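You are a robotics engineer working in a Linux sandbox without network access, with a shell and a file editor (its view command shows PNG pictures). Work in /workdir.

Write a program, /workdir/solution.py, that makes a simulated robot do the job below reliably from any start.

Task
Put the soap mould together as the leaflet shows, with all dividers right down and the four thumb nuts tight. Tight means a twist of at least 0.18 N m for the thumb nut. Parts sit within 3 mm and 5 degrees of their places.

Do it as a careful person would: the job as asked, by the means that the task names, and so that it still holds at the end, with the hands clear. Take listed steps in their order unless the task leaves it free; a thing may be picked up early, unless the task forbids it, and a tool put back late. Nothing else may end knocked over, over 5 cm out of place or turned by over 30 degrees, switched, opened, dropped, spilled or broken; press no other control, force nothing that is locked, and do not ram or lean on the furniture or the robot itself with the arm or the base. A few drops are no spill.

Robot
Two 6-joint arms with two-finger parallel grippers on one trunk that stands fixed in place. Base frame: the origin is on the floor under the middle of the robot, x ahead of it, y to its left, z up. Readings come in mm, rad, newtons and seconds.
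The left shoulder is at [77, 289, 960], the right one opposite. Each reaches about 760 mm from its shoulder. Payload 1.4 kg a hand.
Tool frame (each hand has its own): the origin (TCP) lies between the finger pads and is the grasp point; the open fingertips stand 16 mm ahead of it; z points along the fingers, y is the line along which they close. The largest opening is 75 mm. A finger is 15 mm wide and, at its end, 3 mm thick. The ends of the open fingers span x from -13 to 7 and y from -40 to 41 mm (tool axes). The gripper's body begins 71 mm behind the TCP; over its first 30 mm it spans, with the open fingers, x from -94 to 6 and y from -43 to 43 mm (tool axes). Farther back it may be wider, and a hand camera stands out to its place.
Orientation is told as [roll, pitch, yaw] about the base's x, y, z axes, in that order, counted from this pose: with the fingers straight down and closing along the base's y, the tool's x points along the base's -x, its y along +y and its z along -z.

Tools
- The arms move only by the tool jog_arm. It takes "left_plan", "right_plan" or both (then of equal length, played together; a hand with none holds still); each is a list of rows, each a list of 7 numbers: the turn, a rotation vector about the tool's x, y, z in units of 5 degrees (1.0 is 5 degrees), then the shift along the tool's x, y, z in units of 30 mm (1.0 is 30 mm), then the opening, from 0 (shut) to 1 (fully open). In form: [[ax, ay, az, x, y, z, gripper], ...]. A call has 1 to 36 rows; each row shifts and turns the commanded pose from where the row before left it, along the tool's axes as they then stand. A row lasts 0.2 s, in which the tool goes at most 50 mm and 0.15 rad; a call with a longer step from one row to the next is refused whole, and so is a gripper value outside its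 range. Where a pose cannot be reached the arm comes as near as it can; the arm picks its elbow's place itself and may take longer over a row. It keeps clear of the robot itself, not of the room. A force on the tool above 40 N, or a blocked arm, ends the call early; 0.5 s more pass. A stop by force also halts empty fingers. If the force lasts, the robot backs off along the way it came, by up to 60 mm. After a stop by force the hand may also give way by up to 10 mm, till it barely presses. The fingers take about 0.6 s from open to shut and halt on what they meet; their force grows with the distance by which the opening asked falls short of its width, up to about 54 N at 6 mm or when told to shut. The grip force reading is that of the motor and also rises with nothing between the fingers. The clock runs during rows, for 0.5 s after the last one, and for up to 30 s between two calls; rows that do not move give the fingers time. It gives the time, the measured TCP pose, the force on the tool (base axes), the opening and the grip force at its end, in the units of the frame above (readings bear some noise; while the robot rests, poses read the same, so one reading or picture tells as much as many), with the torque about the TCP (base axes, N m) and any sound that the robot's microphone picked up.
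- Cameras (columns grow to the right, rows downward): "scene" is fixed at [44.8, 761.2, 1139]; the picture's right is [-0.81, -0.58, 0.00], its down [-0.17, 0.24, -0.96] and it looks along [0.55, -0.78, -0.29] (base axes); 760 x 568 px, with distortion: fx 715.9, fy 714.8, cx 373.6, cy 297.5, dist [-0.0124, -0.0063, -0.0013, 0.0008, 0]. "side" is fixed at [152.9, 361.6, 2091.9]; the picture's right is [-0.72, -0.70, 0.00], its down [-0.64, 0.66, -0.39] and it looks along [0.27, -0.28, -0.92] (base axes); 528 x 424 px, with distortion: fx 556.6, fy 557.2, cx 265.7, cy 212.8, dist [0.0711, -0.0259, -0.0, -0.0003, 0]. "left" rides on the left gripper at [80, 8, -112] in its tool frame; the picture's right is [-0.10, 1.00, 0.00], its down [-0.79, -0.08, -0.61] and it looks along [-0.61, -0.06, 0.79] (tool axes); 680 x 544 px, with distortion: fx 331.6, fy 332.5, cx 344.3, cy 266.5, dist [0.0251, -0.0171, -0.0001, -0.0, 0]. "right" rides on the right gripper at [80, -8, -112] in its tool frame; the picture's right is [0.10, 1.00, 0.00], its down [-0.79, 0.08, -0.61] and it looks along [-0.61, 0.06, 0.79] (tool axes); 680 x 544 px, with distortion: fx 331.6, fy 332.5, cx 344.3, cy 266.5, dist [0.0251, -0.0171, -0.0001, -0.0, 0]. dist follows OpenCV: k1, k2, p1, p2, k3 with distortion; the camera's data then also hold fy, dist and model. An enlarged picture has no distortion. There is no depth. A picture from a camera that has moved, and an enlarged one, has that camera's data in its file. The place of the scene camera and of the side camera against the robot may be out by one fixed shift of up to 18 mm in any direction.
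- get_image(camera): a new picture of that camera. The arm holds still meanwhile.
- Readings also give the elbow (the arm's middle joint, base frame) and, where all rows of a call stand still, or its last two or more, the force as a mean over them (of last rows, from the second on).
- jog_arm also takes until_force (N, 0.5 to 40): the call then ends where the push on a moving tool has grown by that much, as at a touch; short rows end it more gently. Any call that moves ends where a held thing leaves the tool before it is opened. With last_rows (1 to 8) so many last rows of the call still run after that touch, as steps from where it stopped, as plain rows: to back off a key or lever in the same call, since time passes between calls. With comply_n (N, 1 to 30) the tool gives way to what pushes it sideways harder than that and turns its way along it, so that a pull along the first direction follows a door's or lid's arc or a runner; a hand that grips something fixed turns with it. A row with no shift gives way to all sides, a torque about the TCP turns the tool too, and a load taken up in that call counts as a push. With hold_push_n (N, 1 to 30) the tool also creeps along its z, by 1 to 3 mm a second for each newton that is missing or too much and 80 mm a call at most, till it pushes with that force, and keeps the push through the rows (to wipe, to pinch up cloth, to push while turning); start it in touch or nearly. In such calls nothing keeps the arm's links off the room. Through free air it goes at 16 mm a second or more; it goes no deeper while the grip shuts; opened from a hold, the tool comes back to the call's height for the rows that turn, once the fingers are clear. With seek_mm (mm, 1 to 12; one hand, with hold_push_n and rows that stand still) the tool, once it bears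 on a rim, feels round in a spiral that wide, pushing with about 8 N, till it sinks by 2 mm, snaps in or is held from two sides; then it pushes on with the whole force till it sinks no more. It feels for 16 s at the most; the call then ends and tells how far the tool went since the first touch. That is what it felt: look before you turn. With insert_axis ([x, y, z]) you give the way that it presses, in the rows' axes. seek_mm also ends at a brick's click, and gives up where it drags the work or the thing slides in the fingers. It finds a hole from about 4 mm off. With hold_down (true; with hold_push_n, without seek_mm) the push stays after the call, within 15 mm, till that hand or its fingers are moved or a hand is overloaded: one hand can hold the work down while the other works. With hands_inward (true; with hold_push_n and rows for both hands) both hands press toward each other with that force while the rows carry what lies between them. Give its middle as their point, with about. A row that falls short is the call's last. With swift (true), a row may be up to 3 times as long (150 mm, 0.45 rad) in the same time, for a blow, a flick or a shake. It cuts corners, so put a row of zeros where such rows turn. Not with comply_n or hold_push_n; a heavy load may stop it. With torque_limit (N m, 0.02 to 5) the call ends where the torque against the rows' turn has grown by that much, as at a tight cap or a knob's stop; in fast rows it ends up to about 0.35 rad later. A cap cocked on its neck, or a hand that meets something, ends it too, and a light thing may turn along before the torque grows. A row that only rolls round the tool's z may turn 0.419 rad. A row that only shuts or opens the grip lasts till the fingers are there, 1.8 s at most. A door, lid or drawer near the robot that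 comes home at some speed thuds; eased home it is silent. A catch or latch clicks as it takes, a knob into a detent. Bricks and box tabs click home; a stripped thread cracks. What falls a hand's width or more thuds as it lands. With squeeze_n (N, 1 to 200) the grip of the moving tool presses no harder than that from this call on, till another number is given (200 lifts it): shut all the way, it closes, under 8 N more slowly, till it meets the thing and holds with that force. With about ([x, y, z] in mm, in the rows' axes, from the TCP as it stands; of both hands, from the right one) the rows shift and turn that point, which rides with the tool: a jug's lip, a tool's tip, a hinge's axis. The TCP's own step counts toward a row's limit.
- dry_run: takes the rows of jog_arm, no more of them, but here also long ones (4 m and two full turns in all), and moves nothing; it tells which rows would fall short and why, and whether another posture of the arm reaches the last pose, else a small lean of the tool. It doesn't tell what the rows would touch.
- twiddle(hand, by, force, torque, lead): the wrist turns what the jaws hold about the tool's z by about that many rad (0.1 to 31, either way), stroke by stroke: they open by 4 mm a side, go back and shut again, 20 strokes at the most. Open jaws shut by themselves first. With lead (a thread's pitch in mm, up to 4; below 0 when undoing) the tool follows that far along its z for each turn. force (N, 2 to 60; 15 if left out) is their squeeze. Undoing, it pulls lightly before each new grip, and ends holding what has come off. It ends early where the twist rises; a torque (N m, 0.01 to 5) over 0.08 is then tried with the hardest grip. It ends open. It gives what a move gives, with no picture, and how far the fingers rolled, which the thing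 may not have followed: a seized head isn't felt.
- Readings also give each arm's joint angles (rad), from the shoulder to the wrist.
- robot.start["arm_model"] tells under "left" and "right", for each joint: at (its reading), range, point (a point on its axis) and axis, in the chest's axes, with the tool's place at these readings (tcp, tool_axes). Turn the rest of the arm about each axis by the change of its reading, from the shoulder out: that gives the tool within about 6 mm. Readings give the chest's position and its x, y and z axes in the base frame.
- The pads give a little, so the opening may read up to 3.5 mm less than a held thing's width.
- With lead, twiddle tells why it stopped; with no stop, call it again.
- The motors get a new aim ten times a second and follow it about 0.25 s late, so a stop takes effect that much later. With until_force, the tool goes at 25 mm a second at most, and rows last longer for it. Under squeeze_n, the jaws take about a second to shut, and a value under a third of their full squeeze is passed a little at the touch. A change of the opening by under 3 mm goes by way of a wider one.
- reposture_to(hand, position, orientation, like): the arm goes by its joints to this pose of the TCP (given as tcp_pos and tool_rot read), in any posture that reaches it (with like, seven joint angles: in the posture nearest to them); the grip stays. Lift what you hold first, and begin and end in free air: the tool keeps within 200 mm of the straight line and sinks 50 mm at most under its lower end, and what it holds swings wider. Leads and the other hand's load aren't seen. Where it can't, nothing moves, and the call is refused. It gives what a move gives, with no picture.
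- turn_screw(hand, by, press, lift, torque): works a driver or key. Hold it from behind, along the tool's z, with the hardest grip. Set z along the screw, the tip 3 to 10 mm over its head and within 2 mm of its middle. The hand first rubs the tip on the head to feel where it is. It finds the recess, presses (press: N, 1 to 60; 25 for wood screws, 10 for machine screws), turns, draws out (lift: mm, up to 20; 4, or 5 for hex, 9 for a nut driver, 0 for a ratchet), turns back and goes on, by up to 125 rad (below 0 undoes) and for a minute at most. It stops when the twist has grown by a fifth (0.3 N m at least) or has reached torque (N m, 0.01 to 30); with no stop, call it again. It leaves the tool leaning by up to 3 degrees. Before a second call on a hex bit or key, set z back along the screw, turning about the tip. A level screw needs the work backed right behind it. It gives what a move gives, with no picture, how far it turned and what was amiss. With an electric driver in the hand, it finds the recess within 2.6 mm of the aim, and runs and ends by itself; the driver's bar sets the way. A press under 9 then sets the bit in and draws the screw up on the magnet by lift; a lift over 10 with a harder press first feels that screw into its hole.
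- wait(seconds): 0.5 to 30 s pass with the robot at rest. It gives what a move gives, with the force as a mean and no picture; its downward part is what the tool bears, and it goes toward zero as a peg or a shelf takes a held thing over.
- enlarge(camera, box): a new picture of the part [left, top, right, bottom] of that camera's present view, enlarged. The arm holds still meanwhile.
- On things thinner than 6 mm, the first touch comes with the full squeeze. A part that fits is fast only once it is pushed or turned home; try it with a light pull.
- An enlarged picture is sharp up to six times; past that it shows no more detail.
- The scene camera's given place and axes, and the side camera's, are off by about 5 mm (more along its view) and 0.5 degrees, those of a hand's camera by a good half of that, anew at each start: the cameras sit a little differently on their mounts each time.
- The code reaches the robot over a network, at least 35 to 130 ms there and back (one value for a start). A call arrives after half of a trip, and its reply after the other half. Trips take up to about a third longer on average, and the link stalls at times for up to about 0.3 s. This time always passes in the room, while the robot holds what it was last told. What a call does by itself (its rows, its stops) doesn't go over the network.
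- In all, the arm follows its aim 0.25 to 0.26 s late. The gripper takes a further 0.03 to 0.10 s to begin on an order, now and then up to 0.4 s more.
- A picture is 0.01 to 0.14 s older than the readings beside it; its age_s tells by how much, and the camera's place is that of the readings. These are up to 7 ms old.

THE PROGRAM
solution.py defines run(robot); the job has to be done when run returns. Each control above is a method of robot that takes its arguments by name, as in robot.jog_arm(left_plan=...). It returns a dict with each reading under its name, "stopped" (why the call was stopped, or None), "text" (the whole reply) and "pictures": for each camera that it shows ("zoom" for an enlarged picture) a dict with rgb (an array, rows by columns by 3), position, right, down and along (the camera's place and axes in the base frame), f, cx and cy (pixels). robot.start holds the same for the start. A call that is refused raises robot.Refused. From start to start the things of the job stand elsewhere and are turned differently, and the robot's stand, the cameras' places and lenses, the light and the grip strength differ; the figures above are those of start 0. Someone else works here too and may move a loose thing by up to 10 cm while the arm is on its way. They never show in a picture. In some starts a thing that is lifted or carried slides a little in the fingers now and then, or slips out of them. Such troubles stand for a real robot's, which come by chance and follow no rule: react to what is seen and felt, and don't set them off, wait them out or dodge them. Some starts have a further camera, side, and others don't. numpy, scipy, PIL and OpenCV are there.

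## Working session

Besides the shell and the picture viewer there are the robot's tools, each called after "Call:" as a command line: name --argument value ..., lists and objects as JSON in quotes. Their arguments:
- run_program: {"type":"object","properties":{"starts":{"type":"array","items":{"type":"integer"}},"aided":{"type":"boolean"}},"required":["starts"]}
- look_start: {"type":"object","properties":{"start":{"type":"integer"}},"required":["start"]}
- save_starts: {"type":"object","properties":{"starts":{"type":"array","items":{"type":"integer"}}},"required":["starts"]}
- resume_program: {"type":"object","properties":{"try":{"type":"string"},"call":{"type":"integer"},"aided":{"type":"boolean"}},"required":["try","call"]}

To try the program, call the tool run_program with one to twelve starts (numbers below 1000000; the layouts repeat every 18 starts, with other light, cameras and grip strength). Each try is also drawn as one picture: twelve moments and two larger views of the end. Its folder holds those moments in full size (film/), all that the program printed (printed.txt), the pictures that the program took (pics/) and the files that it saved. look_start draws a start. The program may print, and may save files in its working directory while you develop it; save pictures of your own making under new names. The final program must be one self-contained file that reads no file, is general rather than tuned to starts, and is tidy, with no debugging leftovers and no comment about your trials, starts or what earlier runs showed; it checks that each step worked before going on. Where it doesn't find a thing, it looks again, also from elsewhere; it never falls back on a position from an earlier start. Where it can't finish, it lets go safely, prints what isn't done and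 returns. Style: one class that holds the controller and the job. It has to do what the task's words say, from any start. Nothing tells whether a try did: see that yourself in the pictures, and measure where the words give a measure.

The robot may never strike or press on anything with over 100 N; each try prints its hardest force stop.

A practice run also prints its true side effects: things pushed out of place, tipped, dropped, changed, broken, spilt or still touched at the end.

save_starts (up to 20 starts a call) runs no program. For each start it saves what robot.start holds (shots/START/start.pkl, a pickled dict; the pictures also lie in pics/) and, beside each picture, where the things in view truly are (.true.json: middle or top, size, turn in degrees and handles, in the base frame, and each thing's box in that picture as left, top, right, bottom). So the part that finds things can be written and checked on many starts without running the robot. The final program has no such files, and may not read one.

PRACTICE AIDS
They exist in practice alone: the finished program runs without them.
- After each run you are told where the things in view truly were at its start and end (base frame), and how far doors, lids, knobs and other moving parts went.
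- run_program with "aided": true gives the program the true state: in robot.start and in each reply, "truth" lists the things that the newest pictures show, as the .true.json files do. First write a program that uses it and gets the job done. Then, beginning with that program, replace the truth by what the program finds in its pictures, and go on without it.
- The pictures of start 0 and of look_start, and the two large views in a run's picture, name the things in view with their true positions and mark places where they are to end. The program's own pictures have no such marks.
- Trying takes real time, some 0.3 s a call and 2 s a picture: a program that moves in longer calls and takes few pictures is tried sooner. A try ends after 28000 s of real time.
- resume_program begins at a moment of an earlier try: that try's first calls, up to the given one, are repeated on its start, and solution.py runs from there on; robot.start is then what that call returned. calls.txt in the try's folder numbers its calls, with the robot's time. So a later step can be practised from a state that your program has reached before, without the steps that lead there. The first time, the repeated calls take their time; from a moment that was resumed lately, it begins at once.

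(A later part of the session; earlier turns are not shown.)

```bash
cd /workdir && ls -la . src tools v dev 2>/dev/null | head -120 && cat build.py
```

```text
.:
total 2340
drwxr-xr-x 11 agent agent    4096 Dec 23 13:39 .
drwxr-xr-x 22 root  root     4096 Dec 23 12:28 ..
-rw-r--r--  1 agent agent     315 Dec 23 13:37 build.py
-rw-r--r--  1 agent agent   57368 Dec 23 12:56 cal004.pkl
-rw-r--r--  1 agent agent 2270668 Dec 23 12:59 col.pkl
drwxr-xr-x  2 agent agent    4096 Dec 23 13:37 dev
drwxr-xr-x  2 agent agent    4096 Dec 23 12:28 pics
drwxr-xr-x 30 agent agent    4096 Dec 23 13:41 runs
drwxr-xr-x 20 agent agent    4096 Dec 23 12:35 shots
-rw-r--r--  1 agent agent    5523 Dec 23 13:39 solution.py
drwxr-xr-x  2 agent agent    4096 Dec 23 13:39 src
drwxr-xr-x  3 agent agent    4096 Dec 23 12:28 start0
drwxr-xr-x  2 agent agent    4096 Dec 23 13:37 state
drwxr-xr-x  2 agent agent    4096 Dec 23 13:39 tools
drwxr-xr-x  2 agent agent    4096 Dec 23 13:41 v

dev:
total 8
drwxr-xr-x  2 agent agent 4096 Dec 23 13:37 .
drwxr-xr-x 11 agent agent 4096 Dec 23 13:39 ..

src:
total 44
drwxr-xr-x  2 agent agent  4096 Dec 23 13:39 .
drwxr-xr-x 11 agent agent  4096 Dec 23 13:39 ..
-rw-r--r--  1 agent agent 16096 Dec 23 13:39 10_geometry.py
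-rw-r--r--  1 agent agent  6556 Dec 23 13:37 20_state.py
-rw-r--r--  1 agent agent 10007 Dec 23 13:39 30_vision.py

tools:
total 92
drwxr-xr-x  2 agent agent  4096 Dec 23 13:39 .
drwxr-xr-x 11 agent agent  4096 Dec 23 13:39 ..
-rw-r--r--  1 agent agent   781 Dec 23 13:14 an6.py
-rw-r--r--  1 agent agent  4923 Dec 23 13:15 base.py
-rw-r--r--  1 agent agent 32659 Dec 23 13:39 core.py
-rw-r--r--  1 agent agent  1590 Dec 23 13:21 fing.py
-rw-r--r--  1 agent agent  1111 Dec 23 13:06 geo5.py
-rw-r--r--  1 agent agent  2736 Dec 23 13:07 geo6.py
-rw-r--r--  1 agent agent  1331 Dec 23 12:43 kin.py
-rw-r--r--  1 agent agent   633 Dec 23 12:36 mont.py
-rw-r--r--  1 agent agent  2265 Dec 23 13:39 off.py
-rw-r--r--  1 agent agent  2240 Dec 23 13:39 t1.py
-rw-r--r--  1 agent agent 11982 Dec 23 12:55 vis0.py

v:
total 14840
drwxr-xr-x  2 agent agent    4096 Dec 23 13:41 .
drwxr-xr-x 11 agent agent    4096 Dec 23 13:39 ..
-rw-r--r--  1 agent agent 1832797 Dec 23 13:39 a.png
-rw-r--r--  1 agent agent 4367568 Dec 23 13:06 b.png
-rw-r--r--  1 agent agent 2826896 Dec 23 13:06 c.png
-rw-r--r--  1 agent agent  531181 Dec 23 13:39 col_0.pkl
-rw-r--r--  1 agent agent 5587406 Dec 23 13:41 col_1.pkl
-rw-r--r--  1 agent agent    5296 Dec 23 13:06 p5.pkl
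-rw-r--r--  1 agent agent    8461 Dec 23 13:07 p6.pkl
-rw-r--r--  1 agent agent    6333 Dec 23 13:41 t1.txt
import glob,sys,py_compile
s=''.join(open(f).read() for f in sorted(glob.glob('/workdir/src/*.py')))
open('/workdir/tools/core.py','w').write(s)
if len(sys.argv)>1: s+='\n'+open('/workdir/dev/common.py').read()+'\n'+open(sys.argv[1]).read()
open('/workdir/solution.py','w').write(s);compile(s,'solution.py','exec')
```

```bash
cd /workdir && cat src/10_geometry.py
```

```text
"""Puts the soap mould together with two soft arms and their hand cameras.

One Kalman filter holds the errors of both arms and the poses of all parts. Every picture
refines it by fitting the parts' known edges, so that the hands can be placed relative to the
parts far better than their readings allow. Lengths are in mm and angles in rad.
"""
import itertools
from types import SimpleNamespace as Record

import cv2
import numpy as np
from scipy.linalg import block_diag
from scipy.spatial import ConvexHull
from scipy.spatial.transform import Rotation

X, Y, Z = np.eye(3)
PIVOT = np.array([450.0, 0.0, 780.0])  # small motions are written as twists about this point


# ---------------------------------------------------------------------------- rigid motions

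def turn(axis, angle):
    x, y, z = axis
    cross = np.array([[0, -z, y], [z, 0, -x], [-y, x, 0]])
    return np.eye(3) + np.sin(angle) * cross + (1 - np.cos(angle)) * cross @ cross


def frame(position=(0, 0, 0), rotation=np.eye(3)):
    pose = np.eye(4)
    pose[:3, :3], pose[:3, 3] = rotation, position
    return pose


def inverse(pose):
    return frame(-pose[:3, :3].T @ pose[:3, 3], pose[:3, :3].T)


def carry(pose, points):
    return np.asarray(points) @ pose[:3, :3].T + pose[:3, 3]


def shifted(pose, by):
    return frame(pose[:3, 3] + by, pose[:3, :3])


def stepped(pose, step):
    """The pose after a shift and a turn, both given in its own axes."""
    return pose @ frame(step[:3], Rotation.from_rotvec(step[3:]).as_matrix())


def step_between(start, end):
    change = inverse(start) @ end
    return np.r_[change[:3, 3], Rotation.from_matrix(change[:3, :3]).as_rotvec()]


def twist_of_step(pose):
    """The matrix that turns a small step in the pose's own axes into a twist."""
    rotation = pose[:3, :3]
    lever = np.cross(pose[:3, 3] - PIVOT, rotation.T).T
    return np.block([[rotation, lever], [np.zeros((3, 3)), rotation]])


def unit(vectors):
    return vectors / (np.linalg.norm(vectors, axis=-1, keepdims=True) + 1e-12)


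def heading(pose):
    return np.arctan2(pose[1, 0], pose[0, 0])


def wrapped(angle, period=2 * np.pi):
    return (angle + period / 2) % period - period / 2


# ---------------------------------------------------------------------------- the arms

DOWN = np.diag([-1.0, 1.0, -1.0])  # the tool's axes at roll = pitch = yaw = 0
WRIST_TO_TCP = np.array([44.0, 0.0, 166.3])
UPPER_ARM, FOREARM, WRIST = 264.0, np.array([245.0, 0.0, 60.0]), 74.0
JOINTS = [0, 1, 3, 4, 5, 6]  # the readings that belong to moving joints
LOWEST = np.array([-2.58, -1.535, 0.035, -1.535, 0.035, -2.059])
HIGHEST = np.array([3.0, 2.059, 3.05, 1.535, 3.106, 2.059])
LINK_MASSES = np.array([1.47, 0.98, 0.47, 0.4, 0.9])
STIFFNESS = np.array([80, 80, 80, 10, 10, 10]) * 1000.0  # N mm per rad
LAG = np.array([[8, 23, 11, 13, 13, 14], [-8, -31, -21, -14, -13, -14]]) / 1000  # forth, back
WOBBLE = np.array([1.0, 1.2, 1.5, 2.0, 2.0, 2.0]) / 1000
OPENING = 75.0


def tool_pose(position, roll_pitch_yaw):
    return frame(position, Rotation.from_euler('xyz', roll_pitch_yaw).as_matrix() @ DOWN)


def chain(side, q):
    """The tool's pose and each joint's point and axis; side is 1 on the left, -1 on the right."""
    swing = turn(Z, -side * q[0])
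    pitched = swing @ turn(Y, q[1] + q[2] + q[3] - np.pi)
    rolled = pitched @ turn(X, side * (q[4] - np.pi / 2))
    root = np.array([60.0, 300.0 * side, 960.0])
    shoulder = root + 20 * swing[:, 0]
    elbow = shoulder + swing @ turn(Y, q[1]) @ (UPPER_ARM * Z)
    wrist = elbow + swing @ turn(Y, q[1] + q[2] - np.pi / 2) @ FOREARM
    hand = wrist - WRIST * pitched[:, 2]
    rotation = rolled @ turn(Z, side * q[5]) @ DOWN
    points = np.array([root, shoulder, elbow, wrist, hand, hand])
    axes = np.array([-side * Z, *[swing[:, 1]] * 3, side * pitched[:, 0], side * rolled[:, 2]])
    return frame(hand + rotation @ WRIST_TO_TCP, rotation), points, axes


def joints_for(side, pose, reach=508.0, margin=0.05):
    """The joint angles that give the pose, or None where it is out of reach."""
    hand = pose[:3, 3] - pose[:3, :3] @ WRIST_TO_TCP - [60, 300 * side, 960]
    swing = np.arctan2(hand[1], hand[0])
    rest = turn(Z, -swing) @ pose[:3, :3] @ DOWN
    pitch, roll = np.arctan2(rest[0, 2], rest[2, 2]), np.arcsin(np.clip(-rest[1, 2], -1, 1))
    out = np.hypot(hand[0], hand[1]) - 20 + WRIST * np.sin(pitch)
    up = hand[2] + WRIST * np.cos(pitch)
    span, forearm = np.hypot(out, up), np.linalg.norm(FOREARM)
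    if not 150 < span < reach:
        return None
    bend = np.arccos((span ** 2 - UPPER_ARM ** 2 - forearm ** 2) / (2 * UPPER_ARM * forearm))
    shoulder = np.arctan2(out, up) - np.arctan2(forearm * np.sin(bend),
                                                UPPER_ARM + forearm * np.cos(bend))
    elbow = bend + np.arctan2(FOREARM[2], FOREARM[0])
    q = np.array([-side * swing, shoulder, elbow, pitch + np.pi - shoulder - elbow,
                  side * roll + np.pi / 2, side * np.arctan2(rest[1, 0], rest[1, 1])])
    return q if np.all((q > LOWEST + margin) & (q < HIGHEST - margin)) else None


def jacobian(points, axes, about):
    return np.vstack([np.cross(axes, about - points).T, axes.T])


def gravity_torques(pose, points, axes):
    centres = np.vstack([(points[1:4] + points[2:5]) / 2, points[4], carry(pose, [-44, 0, -100])])
    weights = -9.81e-3 * LINK_MASSES[:, None] * Z
    return np.array([0.0] + [axes[j] @ np.cross(centres[j - 1:] - points[j], weights[j - 1:]).sum(0)
                             for j in range(1, 6)])


def corners(low, high):
    return np.array(list(itertools.product(*zip(low, high))), float)


def finger_piece(*levels):
    return np.array([(x, y, z) for z, back, thickness in levels
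                     for x in (back, 7) for y in (0, thickness)], float)


# Convex pieces in the tool's axes; a finger's y counts outward from its pad.
FINGER = [finger_piece((16, -8, 3), (0, -17, 5)), finger_piece((0, -17, 5), (-30, -46, 16)),
          finger_piece((-30, -46, 16), (-58, -94, 24), (-71, -94, 24))]
PALM = corners((-94, -48, -101), (7, 48, -66))
MOTOR = corners((-80, -32, -250), (-10, 32, -101))
CAMERA = corners((64, -26, -150), (116, 26, -106))


# ---------------------------------------------------------------------------- the kit

TABLE, BOARD, PLATE = 740.0, 746.0, 15.5  # heights of table and board, thickness of the base
STUDS = np.array([(121, 82), (-121, 82), (-121, -82), (121, -82)], float)
STUD_TOP, WALL_TOP, DIVIDER_TOP = 49.5, 40.0, 56.0  # above the base
PEGS = [(along + a * spacing, across + b * (thickness / 2 + 5.5))
        for along, across, spacing, thickness in [(-295, -20, 82, 5), (-295, 40, 82, 12),
                                                  (-295, 100, 82, 12), (-240, -100, 42.5, 5),
                                                  (240, -100, 42.5, 5)]
        for a in (-1, 1) for b in (-1, 1)]

# Mean and spread of (log brightness, log red/green, log blue/green) against the board's colour.
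COLOURS = {
    'board': ((0, 0, 0), (0.25, 0.03, 0.04)),
    'table': ((0.35, 0.08, 0), (0.3, 0.04, 0.05)),
    'white': ((0.5, 0.04, 0.04), (0.2, 0.04, 0.05)),
    'pine': ((0, 0.28, -0.31), (0.3, 0.07, 0.1)),
    'brown': ((-0.6, 0.42, -0.35), (0.3, 0.09, 0.1)),
    'teal': ((0.2, -0.25, 0.03), (0.3, 0.08, 0.05)),
    'black': ((-1.1, 0.1, -0.05), (0.3, 0.08, 0.08)),
    'brass': ((-0.4, 0.22, -0.75), (0.35, 0.08, 0.2))}
CLASSES = list(COLOURS)


def prism_edges(outline, low, high, bevel, axes=np.eye(3)):
    """Edges as (start, end, one face's normal, the other's, bevel) of an extruded outline."""
    outline = np.c_[outline, np.zeros(len(outline))]
    normals = unit(np.cross(np.roll(outline, -1, 0) - outline, Z))
    edges = []
    for i, (start, end) in enumerate(zip(outline, np.roll(outline, -1, 0))):
        edges.append((start + high * Z, end + high * Z, normals[i], Z))
        edges.append((start + low * Z, end + low * Z, normals[i], -Z))
        if np.cross(normals[i - 1], normals[i])[2] > 0:
            edges.append((start + low * Z, start + high * Z, normals[i - 1], normals[i]))
    return [(*(axes @ vector for vector in edge), bevel) for edge in edges]


def mark_edges(outline, height, way=1):
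    """The edges of a patch (or, running clockwise, of a hole) in a face that looks up or down."""
    outline = np.c_[outline, np.full(len(outline), height)]
    return [(start, end, way * Z, way * Z, 0) for start, end in zip(outline, np.roll(outline, -1, 0))]


def circle(radius, centre=(0, 0), count=16):
    angles = np.arange(count) * 2 * np.pi / count
    return centre + radius * (1 + 3.3 / count ** 2) * np.c_[np.cos(angles), np.sin(angles)]


def oblong(length, width, notches=()):
    """The outline of a rectangle with notches (place, width, depth) in its +y side."""
    a, b = length / 2, width / 2
    outline = [(-a, -b), (a, -b), (a, b)]
    for x, gap, depth in sorted(notches, reverse=True):
        outline += [(x + gap / 2, b), (x + gap / 2, b - depth), (x - gap / 2, b - depth),
                    (x - gap / 2, b)]
    return np.array(outline + [(-a, b)])


def box_skin(low, high, spacing):
    """Points all over the surface of a box."""
    steps = [np.linspace(a, b, int(np.ceil((b - a) / spacing)) + 1) for a, b in zip(low, high)]
    grid = np.stack(np.meshgrid(*steps), -1).reshape(-1, 3)
    return grid[((grid == low) | (grid == high)).any(1)]


def make_shape(painted, boxes, bounds):
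    """A part's model: samples along its coloured edges, boxes that fill it and a box around it."""
    rows = []
    for colour, edges in painted:
        for start, end, first, second, bevel in edges:
            length = np.linalg.norm(end - start)
            count = int(np.clip(round(length / 3), 1, 70))
            spread = ((np.arange(count) + 0.5) / count - 0.5) * max(0.3, 1 - 2 / length)
            centres = (start + end) / 2 + spread[:, None] * (end - start)
            centres -= bevel * (first + second) / (1 + first @ second)
            same = np.r_[unit(end - start), first, second, bevel, CLASSES.index(colour)]
            rows.append(np.c_[centres, np.tile(same, (count, 1))])
    rows, bounds = np.vstack(rows), np.array(bounds, float)
    facing = (rows[:, 6:9] * rows[:, 9:12]).sum(1)
    return Record(colour=painted[0][0], centres=rows[:, :3], along=rows[:, 3:6], first=rows[:, 6:9],
                  second=rows[:, 9:12], bevel=rows[:, 12], colours=rows[:, 13].astype(int),
                  mark=facing > 0.999, sharp=facing < 0.5, boxes=np.array(boxes, float),
                  bounds=bounds, size=bounds[1] - bounds[0], corners=corners(*bounds),
                  skin=box_skin(*bounds, 5))


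def bar_shape(colour, length, width, depth, notches, bevel, axes=np.eye(3), holes=()):
    a, b, c = length / 2, width / 2, depth / 2
    cuts = [-a] + [x + way * gap / 2 for x, gap, _ in sorted(notches) for way in (-1, 1)] + [a]
    boxes = [((-a, -b, -c), (a, b - notches[0][2], c))]
    boxes += [((start, -b, -c), (end, b, c)) for start, end in zip(cuts[::2], cuts[1::2])]
    turned = np.sort(np.array([((-a, -b, -c), (a, b, c)), *boxes]) @ axes.T, 1)
    edges = prism_edges(oblong(length, width, notches), -c, c, bevel, axes)
    for x, way in itertools.product(holes, (1, -1)):
        edges += mark_edges(circle(3.8, (x, 0), 8)[::-1], way * c, way)
    return make_shape([(colour, edges)], turned[1:], turned[0])


def kit_shapes():
    """Bars have x along them, z upward and their grooves in the +y face."""
    plate, board = ((-140, -100, -PLATE), (140, 100, 0)), ((-430, -140, -6), (430, 140, 0))
    studs = [((x - 3, y - 3, 0), (x + 3, y + 3, STUD_TOP)) for x, y in STUDS]
    pegs = [((x - 6, y - 5, 0), (x + 6, y + 5, 18)) for x, y in PEGS]
    knob = [((-a, -b, -3.7), (a, b, 8.5)) for a, b in ((11.8, 4.5), (8.9, 8.9), (4.5, 11.8))]
    shapes = {
        'board': make_shape([('board', prism_edges(oblong(860, 280), -6, 0, 1))], [board, *pegs], board),
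        'base': make_shape([('pine', prism_edges(oblong(280, 200), -PLATE, 0, 1.3)),
                            ('white', mark_edges(oblong(218, 107.4), 0))], [plate, *studs], plate),
        'end': bar_shape('brown', 190, 22, 40, [(-60.4, 12.9, 6), (0, 6, 6), (60.4, 12.9, 6)], 0.9,
                         holes=(-82, 82)),
        'side': bar_shape('pine', 231, 11.8, 40, [(-37.5, 6, 5), (37.5, 6, 5)], 0.7),
        'long divider': bar_shape('white', 231, 56, 5, [(-37.5, 6, 28), (37.5, 6, 28)], 0.6,
                                  turn(X, np.pi / 2)),
        'short divider': bar_shape('teal', 118, 56, 5, [(0, 6.1, 28.5)], 0.6, turn(X, -np.pi / 2)),
        'nut': make_shape([('black', prism_edges(circle(12.75, count=20), -3.7, 8.5, 0)
                            + mark_edges(circle(3.15, count=8)[::-1], 8.5)),
                           ('brass', prism_edges(circle(8), -8.5, -3.7, 0))],
                          [*knob, ((-6, -6, -8.5), (6, 6, 0))], ((-13, -13, -8.5), (13, 13, 8.5)))}
    for name in ('board', 'base'):
        shapes[name].skin = np.vstack([box_skin(*box, 6) for box in shapes[name].boxes[1:]])
    nut = shapes['nut']
    nut.corners = np.vstack([np.c_[circle(radius, count=10), np.full(10, height)]
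                             for radius, height in ((12.5, 8.5), (12.5, -3.7), (7.8, -8.5))])
    nut.skin = np.vstack([nut.corners, 8.5 * Z])
    return shapes


SHAPES = kit_shapes()

# The leaflet's order, with each part's places on the base.
PLACES = {
    'end': [frame((121 * way, 0, 20), turn(Z, way * np.pi / 2)) for way in (1, -1)],
    'side': [frame((0, -60.4, 20)), frame((0, 60.4, 20), turn(Z, np.pi))],
    'long divider': [frame((0, 0, 28))],
    'short divider': [frame((37.5 * way, 0, 28), turn(Z, np.pi / 2)) for way in (1, -1)],
    'nut': [frame((x, y, WALL_TOP + 8.5)) for x, y in STUDS]}


# ---------------------------------------------------------------------------- pictures

def colour_features(rgb):
    logs = np.log(np.asarray(rgb, np.float32) + 4)
    return np.stack([logs.mean(-1), logs[..., 0] - logs[..., 1], logs[..., 2] - logs[..., 1]], -1)


def likeness(features, classes):
    """How well colour features suit the given classes, from 0 to 1."""
    means, spreads = np.array(list(COLOURS.values()), np.float32).transpose(1, 0, 2)
    return np.exp(-0.2 * np.square((features - means[classes]) / spreads[classes]).sum(-1))


def pixels(view, camera_points):
    depth = np.maximum(camera_points[..., 2:], 1)
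    return camera_points[..., :2] / depth * view.focal + view.centre


def sample(image, places, border=cv2.BORDER_REPLICATE):
    """The image's values at a 2-D array of pixel places."""
    return cv2.remap(image, places.astype(np.float32), None, cv2.INTER_LINEAR, borderMode=border)


def contour(shape, eye):
    """A shape's edge points as seen from eye, their outward normals and which of them show."""
    sight = unit(eye - shape.centres)
    first, second = (sight * shape.first).sum(1), (sight * shape.second).sum(1)
    middle, outward = unit(shape.first + shape.second), unit(np.cross(shape.along, sight))
    outward *= np.where((outward * middle).sum(1) < 0, -1, 1)[:, None]
    outward[shape.mark] = np.cross(shape.along[shape.mark], Z)
    outline = (first > 0) != (second > 0)
    crease = (first > 0.12) & (second > 0.12) & (shape.mark | shape.sharp)
    points = shape.centres + shape.bevel[:, None] * np.where(outline[:, None], outward, middle)
    return points, outward, outline, crease


def hidden(points, eye, solids):
    """Which of the points lie behind one of the solids, each given as (pose, boxes)."""
    behind = np.zeros(len(points), bool)
    for pose, boxes in solids:
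        back = inverse(pose)
        local = carry(back, points).astype(np.float32)
        slowness = 1 / (unit(carry(back, eye) - local) + 1e-7).astype(np.float32)
        near = (boxes[:, :1].astype(np.float32) + 0.3 - local) * slowness
        far = (boxes[:, 1:].astype(np.float32) - 0.3 - local) * slowness
        enter, leave = np.minimum(near, far).max(2), np.maximum(near, far).min(2)
        behind |= ((enter < leave) & (leave > 0.5)).any(0)
    return behind
```

```bash
cd /workdir && cat src/20_state.py src/30_vision.py
```

```text
class MouldAssembler:
    """The controller and the job."""

    def __init__(self, robot):
        self.robot = robot
        self.cov = np.zeros((0, 0))
        self.nodes, self.parts, self.views = [], [], []
        self.board = self.base = None
        self.left, self.right = self.arms = [self.new_arm('left', 1), self.new_arm('right', -1)]
        self.read(robot.start)

    # ------------------------------------------------------------------------ the estimate

    def new_node(self, name, parent, pose, spread, **more):
        """Adds something to the filter whose pose is kept relative to its parent."""
        at = slice(len(self.cov), len(self.cov) + len(spread))
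        self.cov = block_diag(self.cov, np.diag(np.square(spread)))
        self.nodes.append(Record(at=at, name=name, parent=parent, T=pose, **more))
        return self.nodes[-1]

    def new_arm(self, name, side):
        """An arm's errors: per joint an offset, sag, play and a passing wobble, and one shift."""
        start = self.robot.start
        tool = tool_pose(start[name + '_tcp_pos'], start[name + '_tool_rot'])
        spread = np.r_[[0.02] * 3, [0.05] * 3, [0.001, 0.003, 0.004, 0.004, 0.003, 0.001],
                       [0.002] * 6, WOBBLE, [10] * 3]
        arm = self.new_node(name, None, tool, spread, side=side, errors=np.zeros(27), q=None,
                            aim=tool, opening=OPENING, slack=np.zeros(6), lag=LAG.copy(),
                            holding=None, tint=np.array([4.9, 0, -0.1]))
        arm.errors[7:10] = 0.001, 0.004, 0.004
        picture = start['pictures'][name]
        axes = np.array([picture['right'], picture['down'], picture['along']]).T
        mount = inverse(tool) @ frame(picture['position'], Rotation.from_matrix(axes).as_matrix())
        arm.camera = self.new_node(name + ' camera', arm, mount, [2] * 3 + [0.005] * 3,
                                   focal=picture['f'], frame=np.array(picture['rgb'].shape[1::-1]),
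                                   centre=np.array([picture['cx'], picture['cy']]))
        return arm

    def new_part(self, kind, parent, pose, spread):
        local = inverse(self.pose(parent)) @ pose
        self.parts.append(self.new_node(kind, parent, local, spread, shape=SHAPES[kind],
                                        known=True, place=None, done=False))
        return self.parts[-1]

    def read(self, reply):
        """Takes over the readings of a reply."""
        self.reply = reply
        for arm in self.arms:
            q = np.array(reply[arm.name + '_joint angles'])[JOINTS]
            tool = tool_pose(reply[arm.name + '_tcp_pos'], reply[arm.name + '_tool_rot'])
            pose, points, axes = chain(arm.side, q)
            weights = np.r_[[7.0] * 3, [1000.0] * 3]
            rows = weights[:, None] * jacobian(points, axes, pose[:3, 3])
            miss = weights * (step_between(pose, tool).reshape(2, 3) @ pose[:3, :3].T).ravel()
            q += np.linalg.solve(rows.T @ rows + np.eye(6) / 0.0015 ** 2, rows.T @ miss)
            if arm.q is not None:
                arm.slack = np.clip(arm.slack + (q - arm.q) / 0.003, -1, 1)
                self.age_wobble(arm, np.linalg.norm(q - arm.q))
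            arm.q, arm.width = q, reply[arm.name + '_gripper_width']
            self.refresh(arm)

    def age_wobble(self, arm, travel):
        keep = np.exp(-travel / 0.5)
        at = np.arange(18, 24) + arm.at.start
        arm.errors[18:24] *= keep
        self.cov[at] *= keep
        self.cov[:, at] *= keep
        self.cov[at, at] += (1 - keep ** 2) * WOBBLE ** 2

    def bend(self, arm, q, slack):
        """The matrix that turns an arm's errors into what its joints truly are off by."""
        torques = gravity_torques(*chain(arm.side, q))
        return np.hstack([np.eye(6), np.diag(torques), np.diag(slack), np.eye(6), np.zeros((6, 3))])

    def refresh(self, arm):
        bend = self.bend(arm, arm.q, arm.slack)
        arm.true_q = arm.q + bend @ arm.errors
        pose, points, axes = chain(arm.side, arm.true_q)
        shift = arm.errors[24:]
        arm.T, arm.links = shifted(pose, shift), points + shift
        arm.twist = jacobian(arm.links, axes, PIVOT) @ bend
        arm.twist[:3, 24:] = np.eye(3)

    def pose(self, node):
        return np.eye(4) if node is None else self.pose(node.parent) @ node.T

    def twist(self, node):
        """How the node's pose changes with the filter's state."""
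        if node is None:
            return np.zeros((6, len(self.cov)))
        result = self.twist(node.parent)
        if node.at is not None:
            result[:, node.at] += node.twist if node in self.arms else twist_of_step(self.pose(node))
        return result

    def attach(self, node, parent):
        """Lets the node ride with another parent from now on."""
        pose = self.pose(node)
        change = np.eye(len(self.cov))
        change[node.at] = np.linalg.solve(twist_of_step(pose), self.twist(node) - self.twist(parent))
        self.cov = change @ self.cov @ change.T
        node.parent, node.T = parent, inverse(self.pose(parent)) @ pose

    def put(self, node, parent, pose, spread):
        """Forgets all about the node and starts over from this pose."""
        self.cov[node.at] = 0
        self.cov[:, node.at] = 0
        node.parent, node.T = parent, inverse(self.pose(parent)) @ pose
        self.loosen(node, spread)

    def loosen(self, node, spread):
        self.cov[node.at, node.at] += np.diag(np.square(spread))

    def snapshot(self):
        return self.cov.copy(), [(node, node.errors if node in self.arms else node.T)
                                 for node in self.nodes]

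    def restore(self, snapshot, change=None):
        """Returns to a snapshot, with its state changed by the given vector."""
        self.cov = snapshot[0].copy()
        change = np.zeros(len(self.cov)) if change is None else change
        for node, value in snapshot[1]:
            if node in self.arms:
                node.errors = value + change[node.at]
                self.refresh(node)
            else:
                node.T = stepped(value, change[node.at])

    def impose(self, node, wanted, spread):
        """Tells the filter that the node lies at this pose on its parent, within the spread."""
        gain = self.cov[:, node.at] @ np.linalg.inv(self.cov[node.at, node.at]
                                                    + np.diag(np.square(spread)))
        self.restore(self.snapshot(), gain @ step_between(node.T, wanted))
        self.cov -= gain @ self.cov[node.at]

    # ------------------------------------------------------------------------ seeing

    def photograph(self, arm, points=None):
        """A picture by the hand's camera, enlarged to the given points."""
        camera = arm.camera
        middle, half = camera.frame / 2, camera.frame / 2
        if points is not None:
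            spots = pixels(camera, carry(inverse(self.pose(camera)), points))
            low, high = np.clip([spots.min(0) - 22, spots.max(0) + 22], 0, camera.frame)
            half = half * np.clip(((high - low) / camera.frame).max(), 0.25, 1)
            middle = np.clip((low + high) / 2, half, camera.frame - half)
        box = [int(round(edge)) for edge in (*(middle - half), *(middle + half))]
        picture = self.robot.enlarge(camera=arm.name, box=box)['pictures']['zoom']
        return self.new_view(arm, picture)

    def new_view(self, arm, picture):
        rgb = np.ascontiguousarray(picture['rgb'], np.uint8)
        view = Record(node=arm.camera, arm=arm, focal=picture['f'], tint=arm.tint, rgb=rgb,
                      centre=np.array([picture['cx'], picture['cy']]), chances=None,
                      smooth=cv2.GaussianBlur(rgb.astype(np.float32), (0, 0), 0.8))
        view.blocked = np.zeros(rgb.shape[:2], np.uint8)
        for each in self.arms:
            pieces = [carry(each.T, piece) for piece in self.hand_pieces(each.width, each is not arm)]
            if each is not arm:
                ball = corners((-38, -38, -38), (38, 38, 38))
                pieces += [np.vstack([ball + a, ball + b])
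                           for a, b in zip(each.links[1:4], each.links[2:5])]
            self.paint(view.blocked, view, pieces)
        rim = 2 * int(view.focal / 90) + 1
        view.blocked = cv2.dilate(view.blocked, np.ones((rim, rim), np.uint8))
        return view

    @staticmethod
    def hand_pieces(width, whole=True):
        fingers = [(piece + width / 2 * Y) * [1, way, 1] for piece in FINGER for way in (1, -1)]
        return fingers + [PALM] + [MOTOR, CAMERA] * whole

    def paint(self, mask, view, pieces):
        """Marks where convex pieces lie in a view."""
        to_camera = inverse(self.pose(view.node))
        for piece in pieces:
            points = carry(to_camera, piece)
            if points[:, 2].min() > 10:
                cv2.fillConvexPoly(mask, cv2.convexHull(pixels(view, points).astype(np.int32)), 1)

    def in_sight(self, view, points, solids):
        """The indices of the points that the view shows, and all points' pixels."""
        camera = self.pose(view.node)
        local = carry(inverse(camera), points)
        spots = pixels(view, local)
        limit = np.array(view.blocked.shape[::-1]) - 5
        shown = np.flatnonzero((local[:, 2] > 20) & np.all((spots > 4) & (spots < limit), 1))
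        shown = shown[view.blocked[spots[shown, 1].astype(int), spots[shown, 0].astype(int)] == 0]
        if len(shown):
            shown = shown[~hidden(points[shown], camera[:3, 3], solids)]
        return shown, spots

    def solids(self, *more):
        parts = [part for part in self.parts if part.known or part in more]
        return [(self.pose(part), part.shape.boxes) for part in parts]

    def edges_in(self, view, part, solids):
        """The part's edge samples that the view should show."""
        shape, pose, camera = part.shape, self.pose(part), self.pose(view.node)
        points, outward, outline, crease = contour(shape, carry(inverse(pose), camera[:3, 3]))
        index = np.flatnonzero(outline | crease)
        index = index[self.in_sight(view, carry(pose, points[index]), solids)[0]]
        if len(index) < 4:
            return None
        to_camera = inverse(camera) @ pose
        spots, ahead, outside = (pixels(view, carry(to_camera, points[index] + 0.1 * offset))
                                 for offset in (0, shape.along[index], outward[index]))
        tangents = unit(ahead - spots)
        normals = tangents[:, ::-1] * [1, -1]
        normals *= np.where(((outside - spots) * normals).sum(1) < 0, -1, 1)[:, None]
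        return Record(view=view, part=part, points=points[index], spots=spots, tangents=tangents,
                      normals=normals, colours=shape.colours[index],
                      bold=outline[index] | shape.mark[index])

    def misfit(self, edges, lines):
        """How far (px) the samples lie from the given lines, and its slope against a twist."""
        camera = self.pose(edges.view.node)
        world = carry(self.pose(edges.part), edges.points)
        local = carry(inverse(camera), world)
        slope = np.c_[edges.normals, -(edges.normals * local[:, :2]).sum(1) / local[:, 2]]
        slope = slope * (edges.view.focal / local[:, 2:]) @ camera[:3, :3].T
        miss = lines - (pixels(edges.view, local) * edges.normals).sum(1)
        return miss, np.c_[slope, np.cross(world - PIVOT, slope)]

    def doubt(self, edges):
        """How far (px) the filter expects the samples to be off."""
        rows = self.misfit(edges, 0)[1] @ (self.twist(edges.part) - self.twist(edges.view.node))
        return np.sqrt(np.percentile((rows @ self.cov * rows).sum(1), 75))

    @staticmethod
    def trace(edges, width):
        """Looks across each sample for the picture's likeliest edge within about width px."""
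        span = int(2.3 * width) + 4
        across = np.arange(-span, span + 1)[None, :, None] * edges.normals[:, None]
        profile = sum(sample(edges.view.smooth, (edges.spots + way * edges.tangents)[:, None] + across)
                      for way in (-1.5, 0, 1.5)) / 3
        slope = (profile[:, 2:] - profile[:, :-2]) / 2
        slope *= 130 / (profile[:, 1:-1].mean(2, keepdims=True) + 40)
        strength = np.sqrt(slope.mean(2) ** 2 + 6 * slope.var(2))
        alike = likeness(colour_features(profile) - edges.view.tint, edges.colours[:, None])
        inside, outside = alike[:, :-4], alike[:, 4:]
        before, here, after = strength[:, :-2], strength[:, 1:-1], strength[:, 2:]
        offsets = np.arange(-span + 2, span - 1)
        merit = np.sqrt(np.minimum(here, 25)) * np.exp(-0.5 * (offsets / width) ** 2)
        merit *= (0.1 + inside * (1 - 0.7 * outside * edges.bold[:, None]))
        merit *= (here >= before) & (here > after) & (here > 1.3)
        best = np.arange(len(merit)), merit.argmax(1)
        curve = np.minimum(before[best] - 2 * here[best] + after[best], -1e-6)
        edges.offsets = offsets[best[1]] + np.clip(0.5 * (before[best] - after[best]) / curve, -1, 1)
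        edges.lines = (edges.spots * edges.normals).sum(1) + edges.offsets
        edges.strength = np.minimum(1, here[best] / 7) * (merit[best] > 0)
        edges.alike = inside[best]
        edges.weights = (edges.strength * np.where(edges.bold, 1, 0.3)
                         * np.minimum(1, 0.25 + 2 * edges.alike))
        edges.width = width

    def fit(self, views, parts):
        """Refines the whole estimate by the parts' edges in the views; returns those edges."""
        start, total = self.snapshot(), np.zeros(len(self.cov))
        pairs = [(view, part, None) for view in views for part in parts]
        for remaining in range(7, -1, -1):
            solids, found = self.solids(*parts), []
            for view, part, width in pairs:
                edges = self.edges_in(view, part, solids)
                if edges is not None:
                    width = width or np.clip(2 * self.doubt(edges), 2.5, 24)
                    self.trace(edges, width)
                    edges.chain = self.twist(part) - self.twist(view.node)
                    found.append(edges)
            for _ in range(2):
                information, pull = np.zeros_like(self.cov), np.zeros(len(total))
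                for edges in found:
                    miss, slope = self.misfit(edges, edges.lines)
                    scale = 0.55 * edges.width
                    weights = edges.weights / (1 + (miss / scale) ** 2) ** 2 / (2.2 * scale) ** 2
                    information += edges.chain.T @ (slope.T * weights @ slope) @ edges.chain
                    pull += edges.chain.T @ (slope.T @ (weights * miss))
                spread = np.linalg.solve(np.eye(len(total)) + self.cov @ information, self.cov)
                total = spread @ (pull + information @ total)
                self.restore(start, total)
            if all(edges.width <= 1.2 for edges in found):
                break
            pairs = [(edges.view, edges.part, max(1.2, 0.6 * edges.width)) for edges in found]
        self.cov = (spread + spread.T) / 2
        return found

    def agreement(self, found, part):
        """The share of the part's outline that the pictures confirm, and its number of samples."""
        marks = []
        for edges in found:
            if edges.part is part:
                miss = self.misfit(edges, edges.lines)[0] / (0.8 + edges.view.focal / 700)
                mark = np.exp(-0.5 * miss ** 2) * np.minimum(1, 2.5 * edges.strength)
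                marks += list((mark * np.minimum(1, 0.3 + 4 * edges.alike))[edges.bold])
        return (np.mean(marks) if marks else 0.0), len(marks)

    def note_tint(self, view):
        """Takes the board's colour in the view as the reference for all other colours."""
        grid = np.array(list(itertools.product(range(-420, 421, 12), range(-130, 131, 12), [0])))
        shown, spots = self.in_sight(view, carry(self.pose(self.board), grid), self.solids())
        if len(shown) > 40:
            features = colour_features(sample(view.smooth, spots[None, shown]))[0]
            features = features[likeness(features - view.tint, CLASSES.index('board')) > 0.05]
            if len(features) > 0.4 * len(shown):
                view.tint = view.arm.tint = np.median(features, 0)

    def keep(self, view):
        """Ties a view to the board, so that it can be searched later."""
        pose = inverse(self.pose(self.board)) @ self.pose(view.node)
        view.node = Record(at=None, parent=self.board, T=pose)
        return view
```

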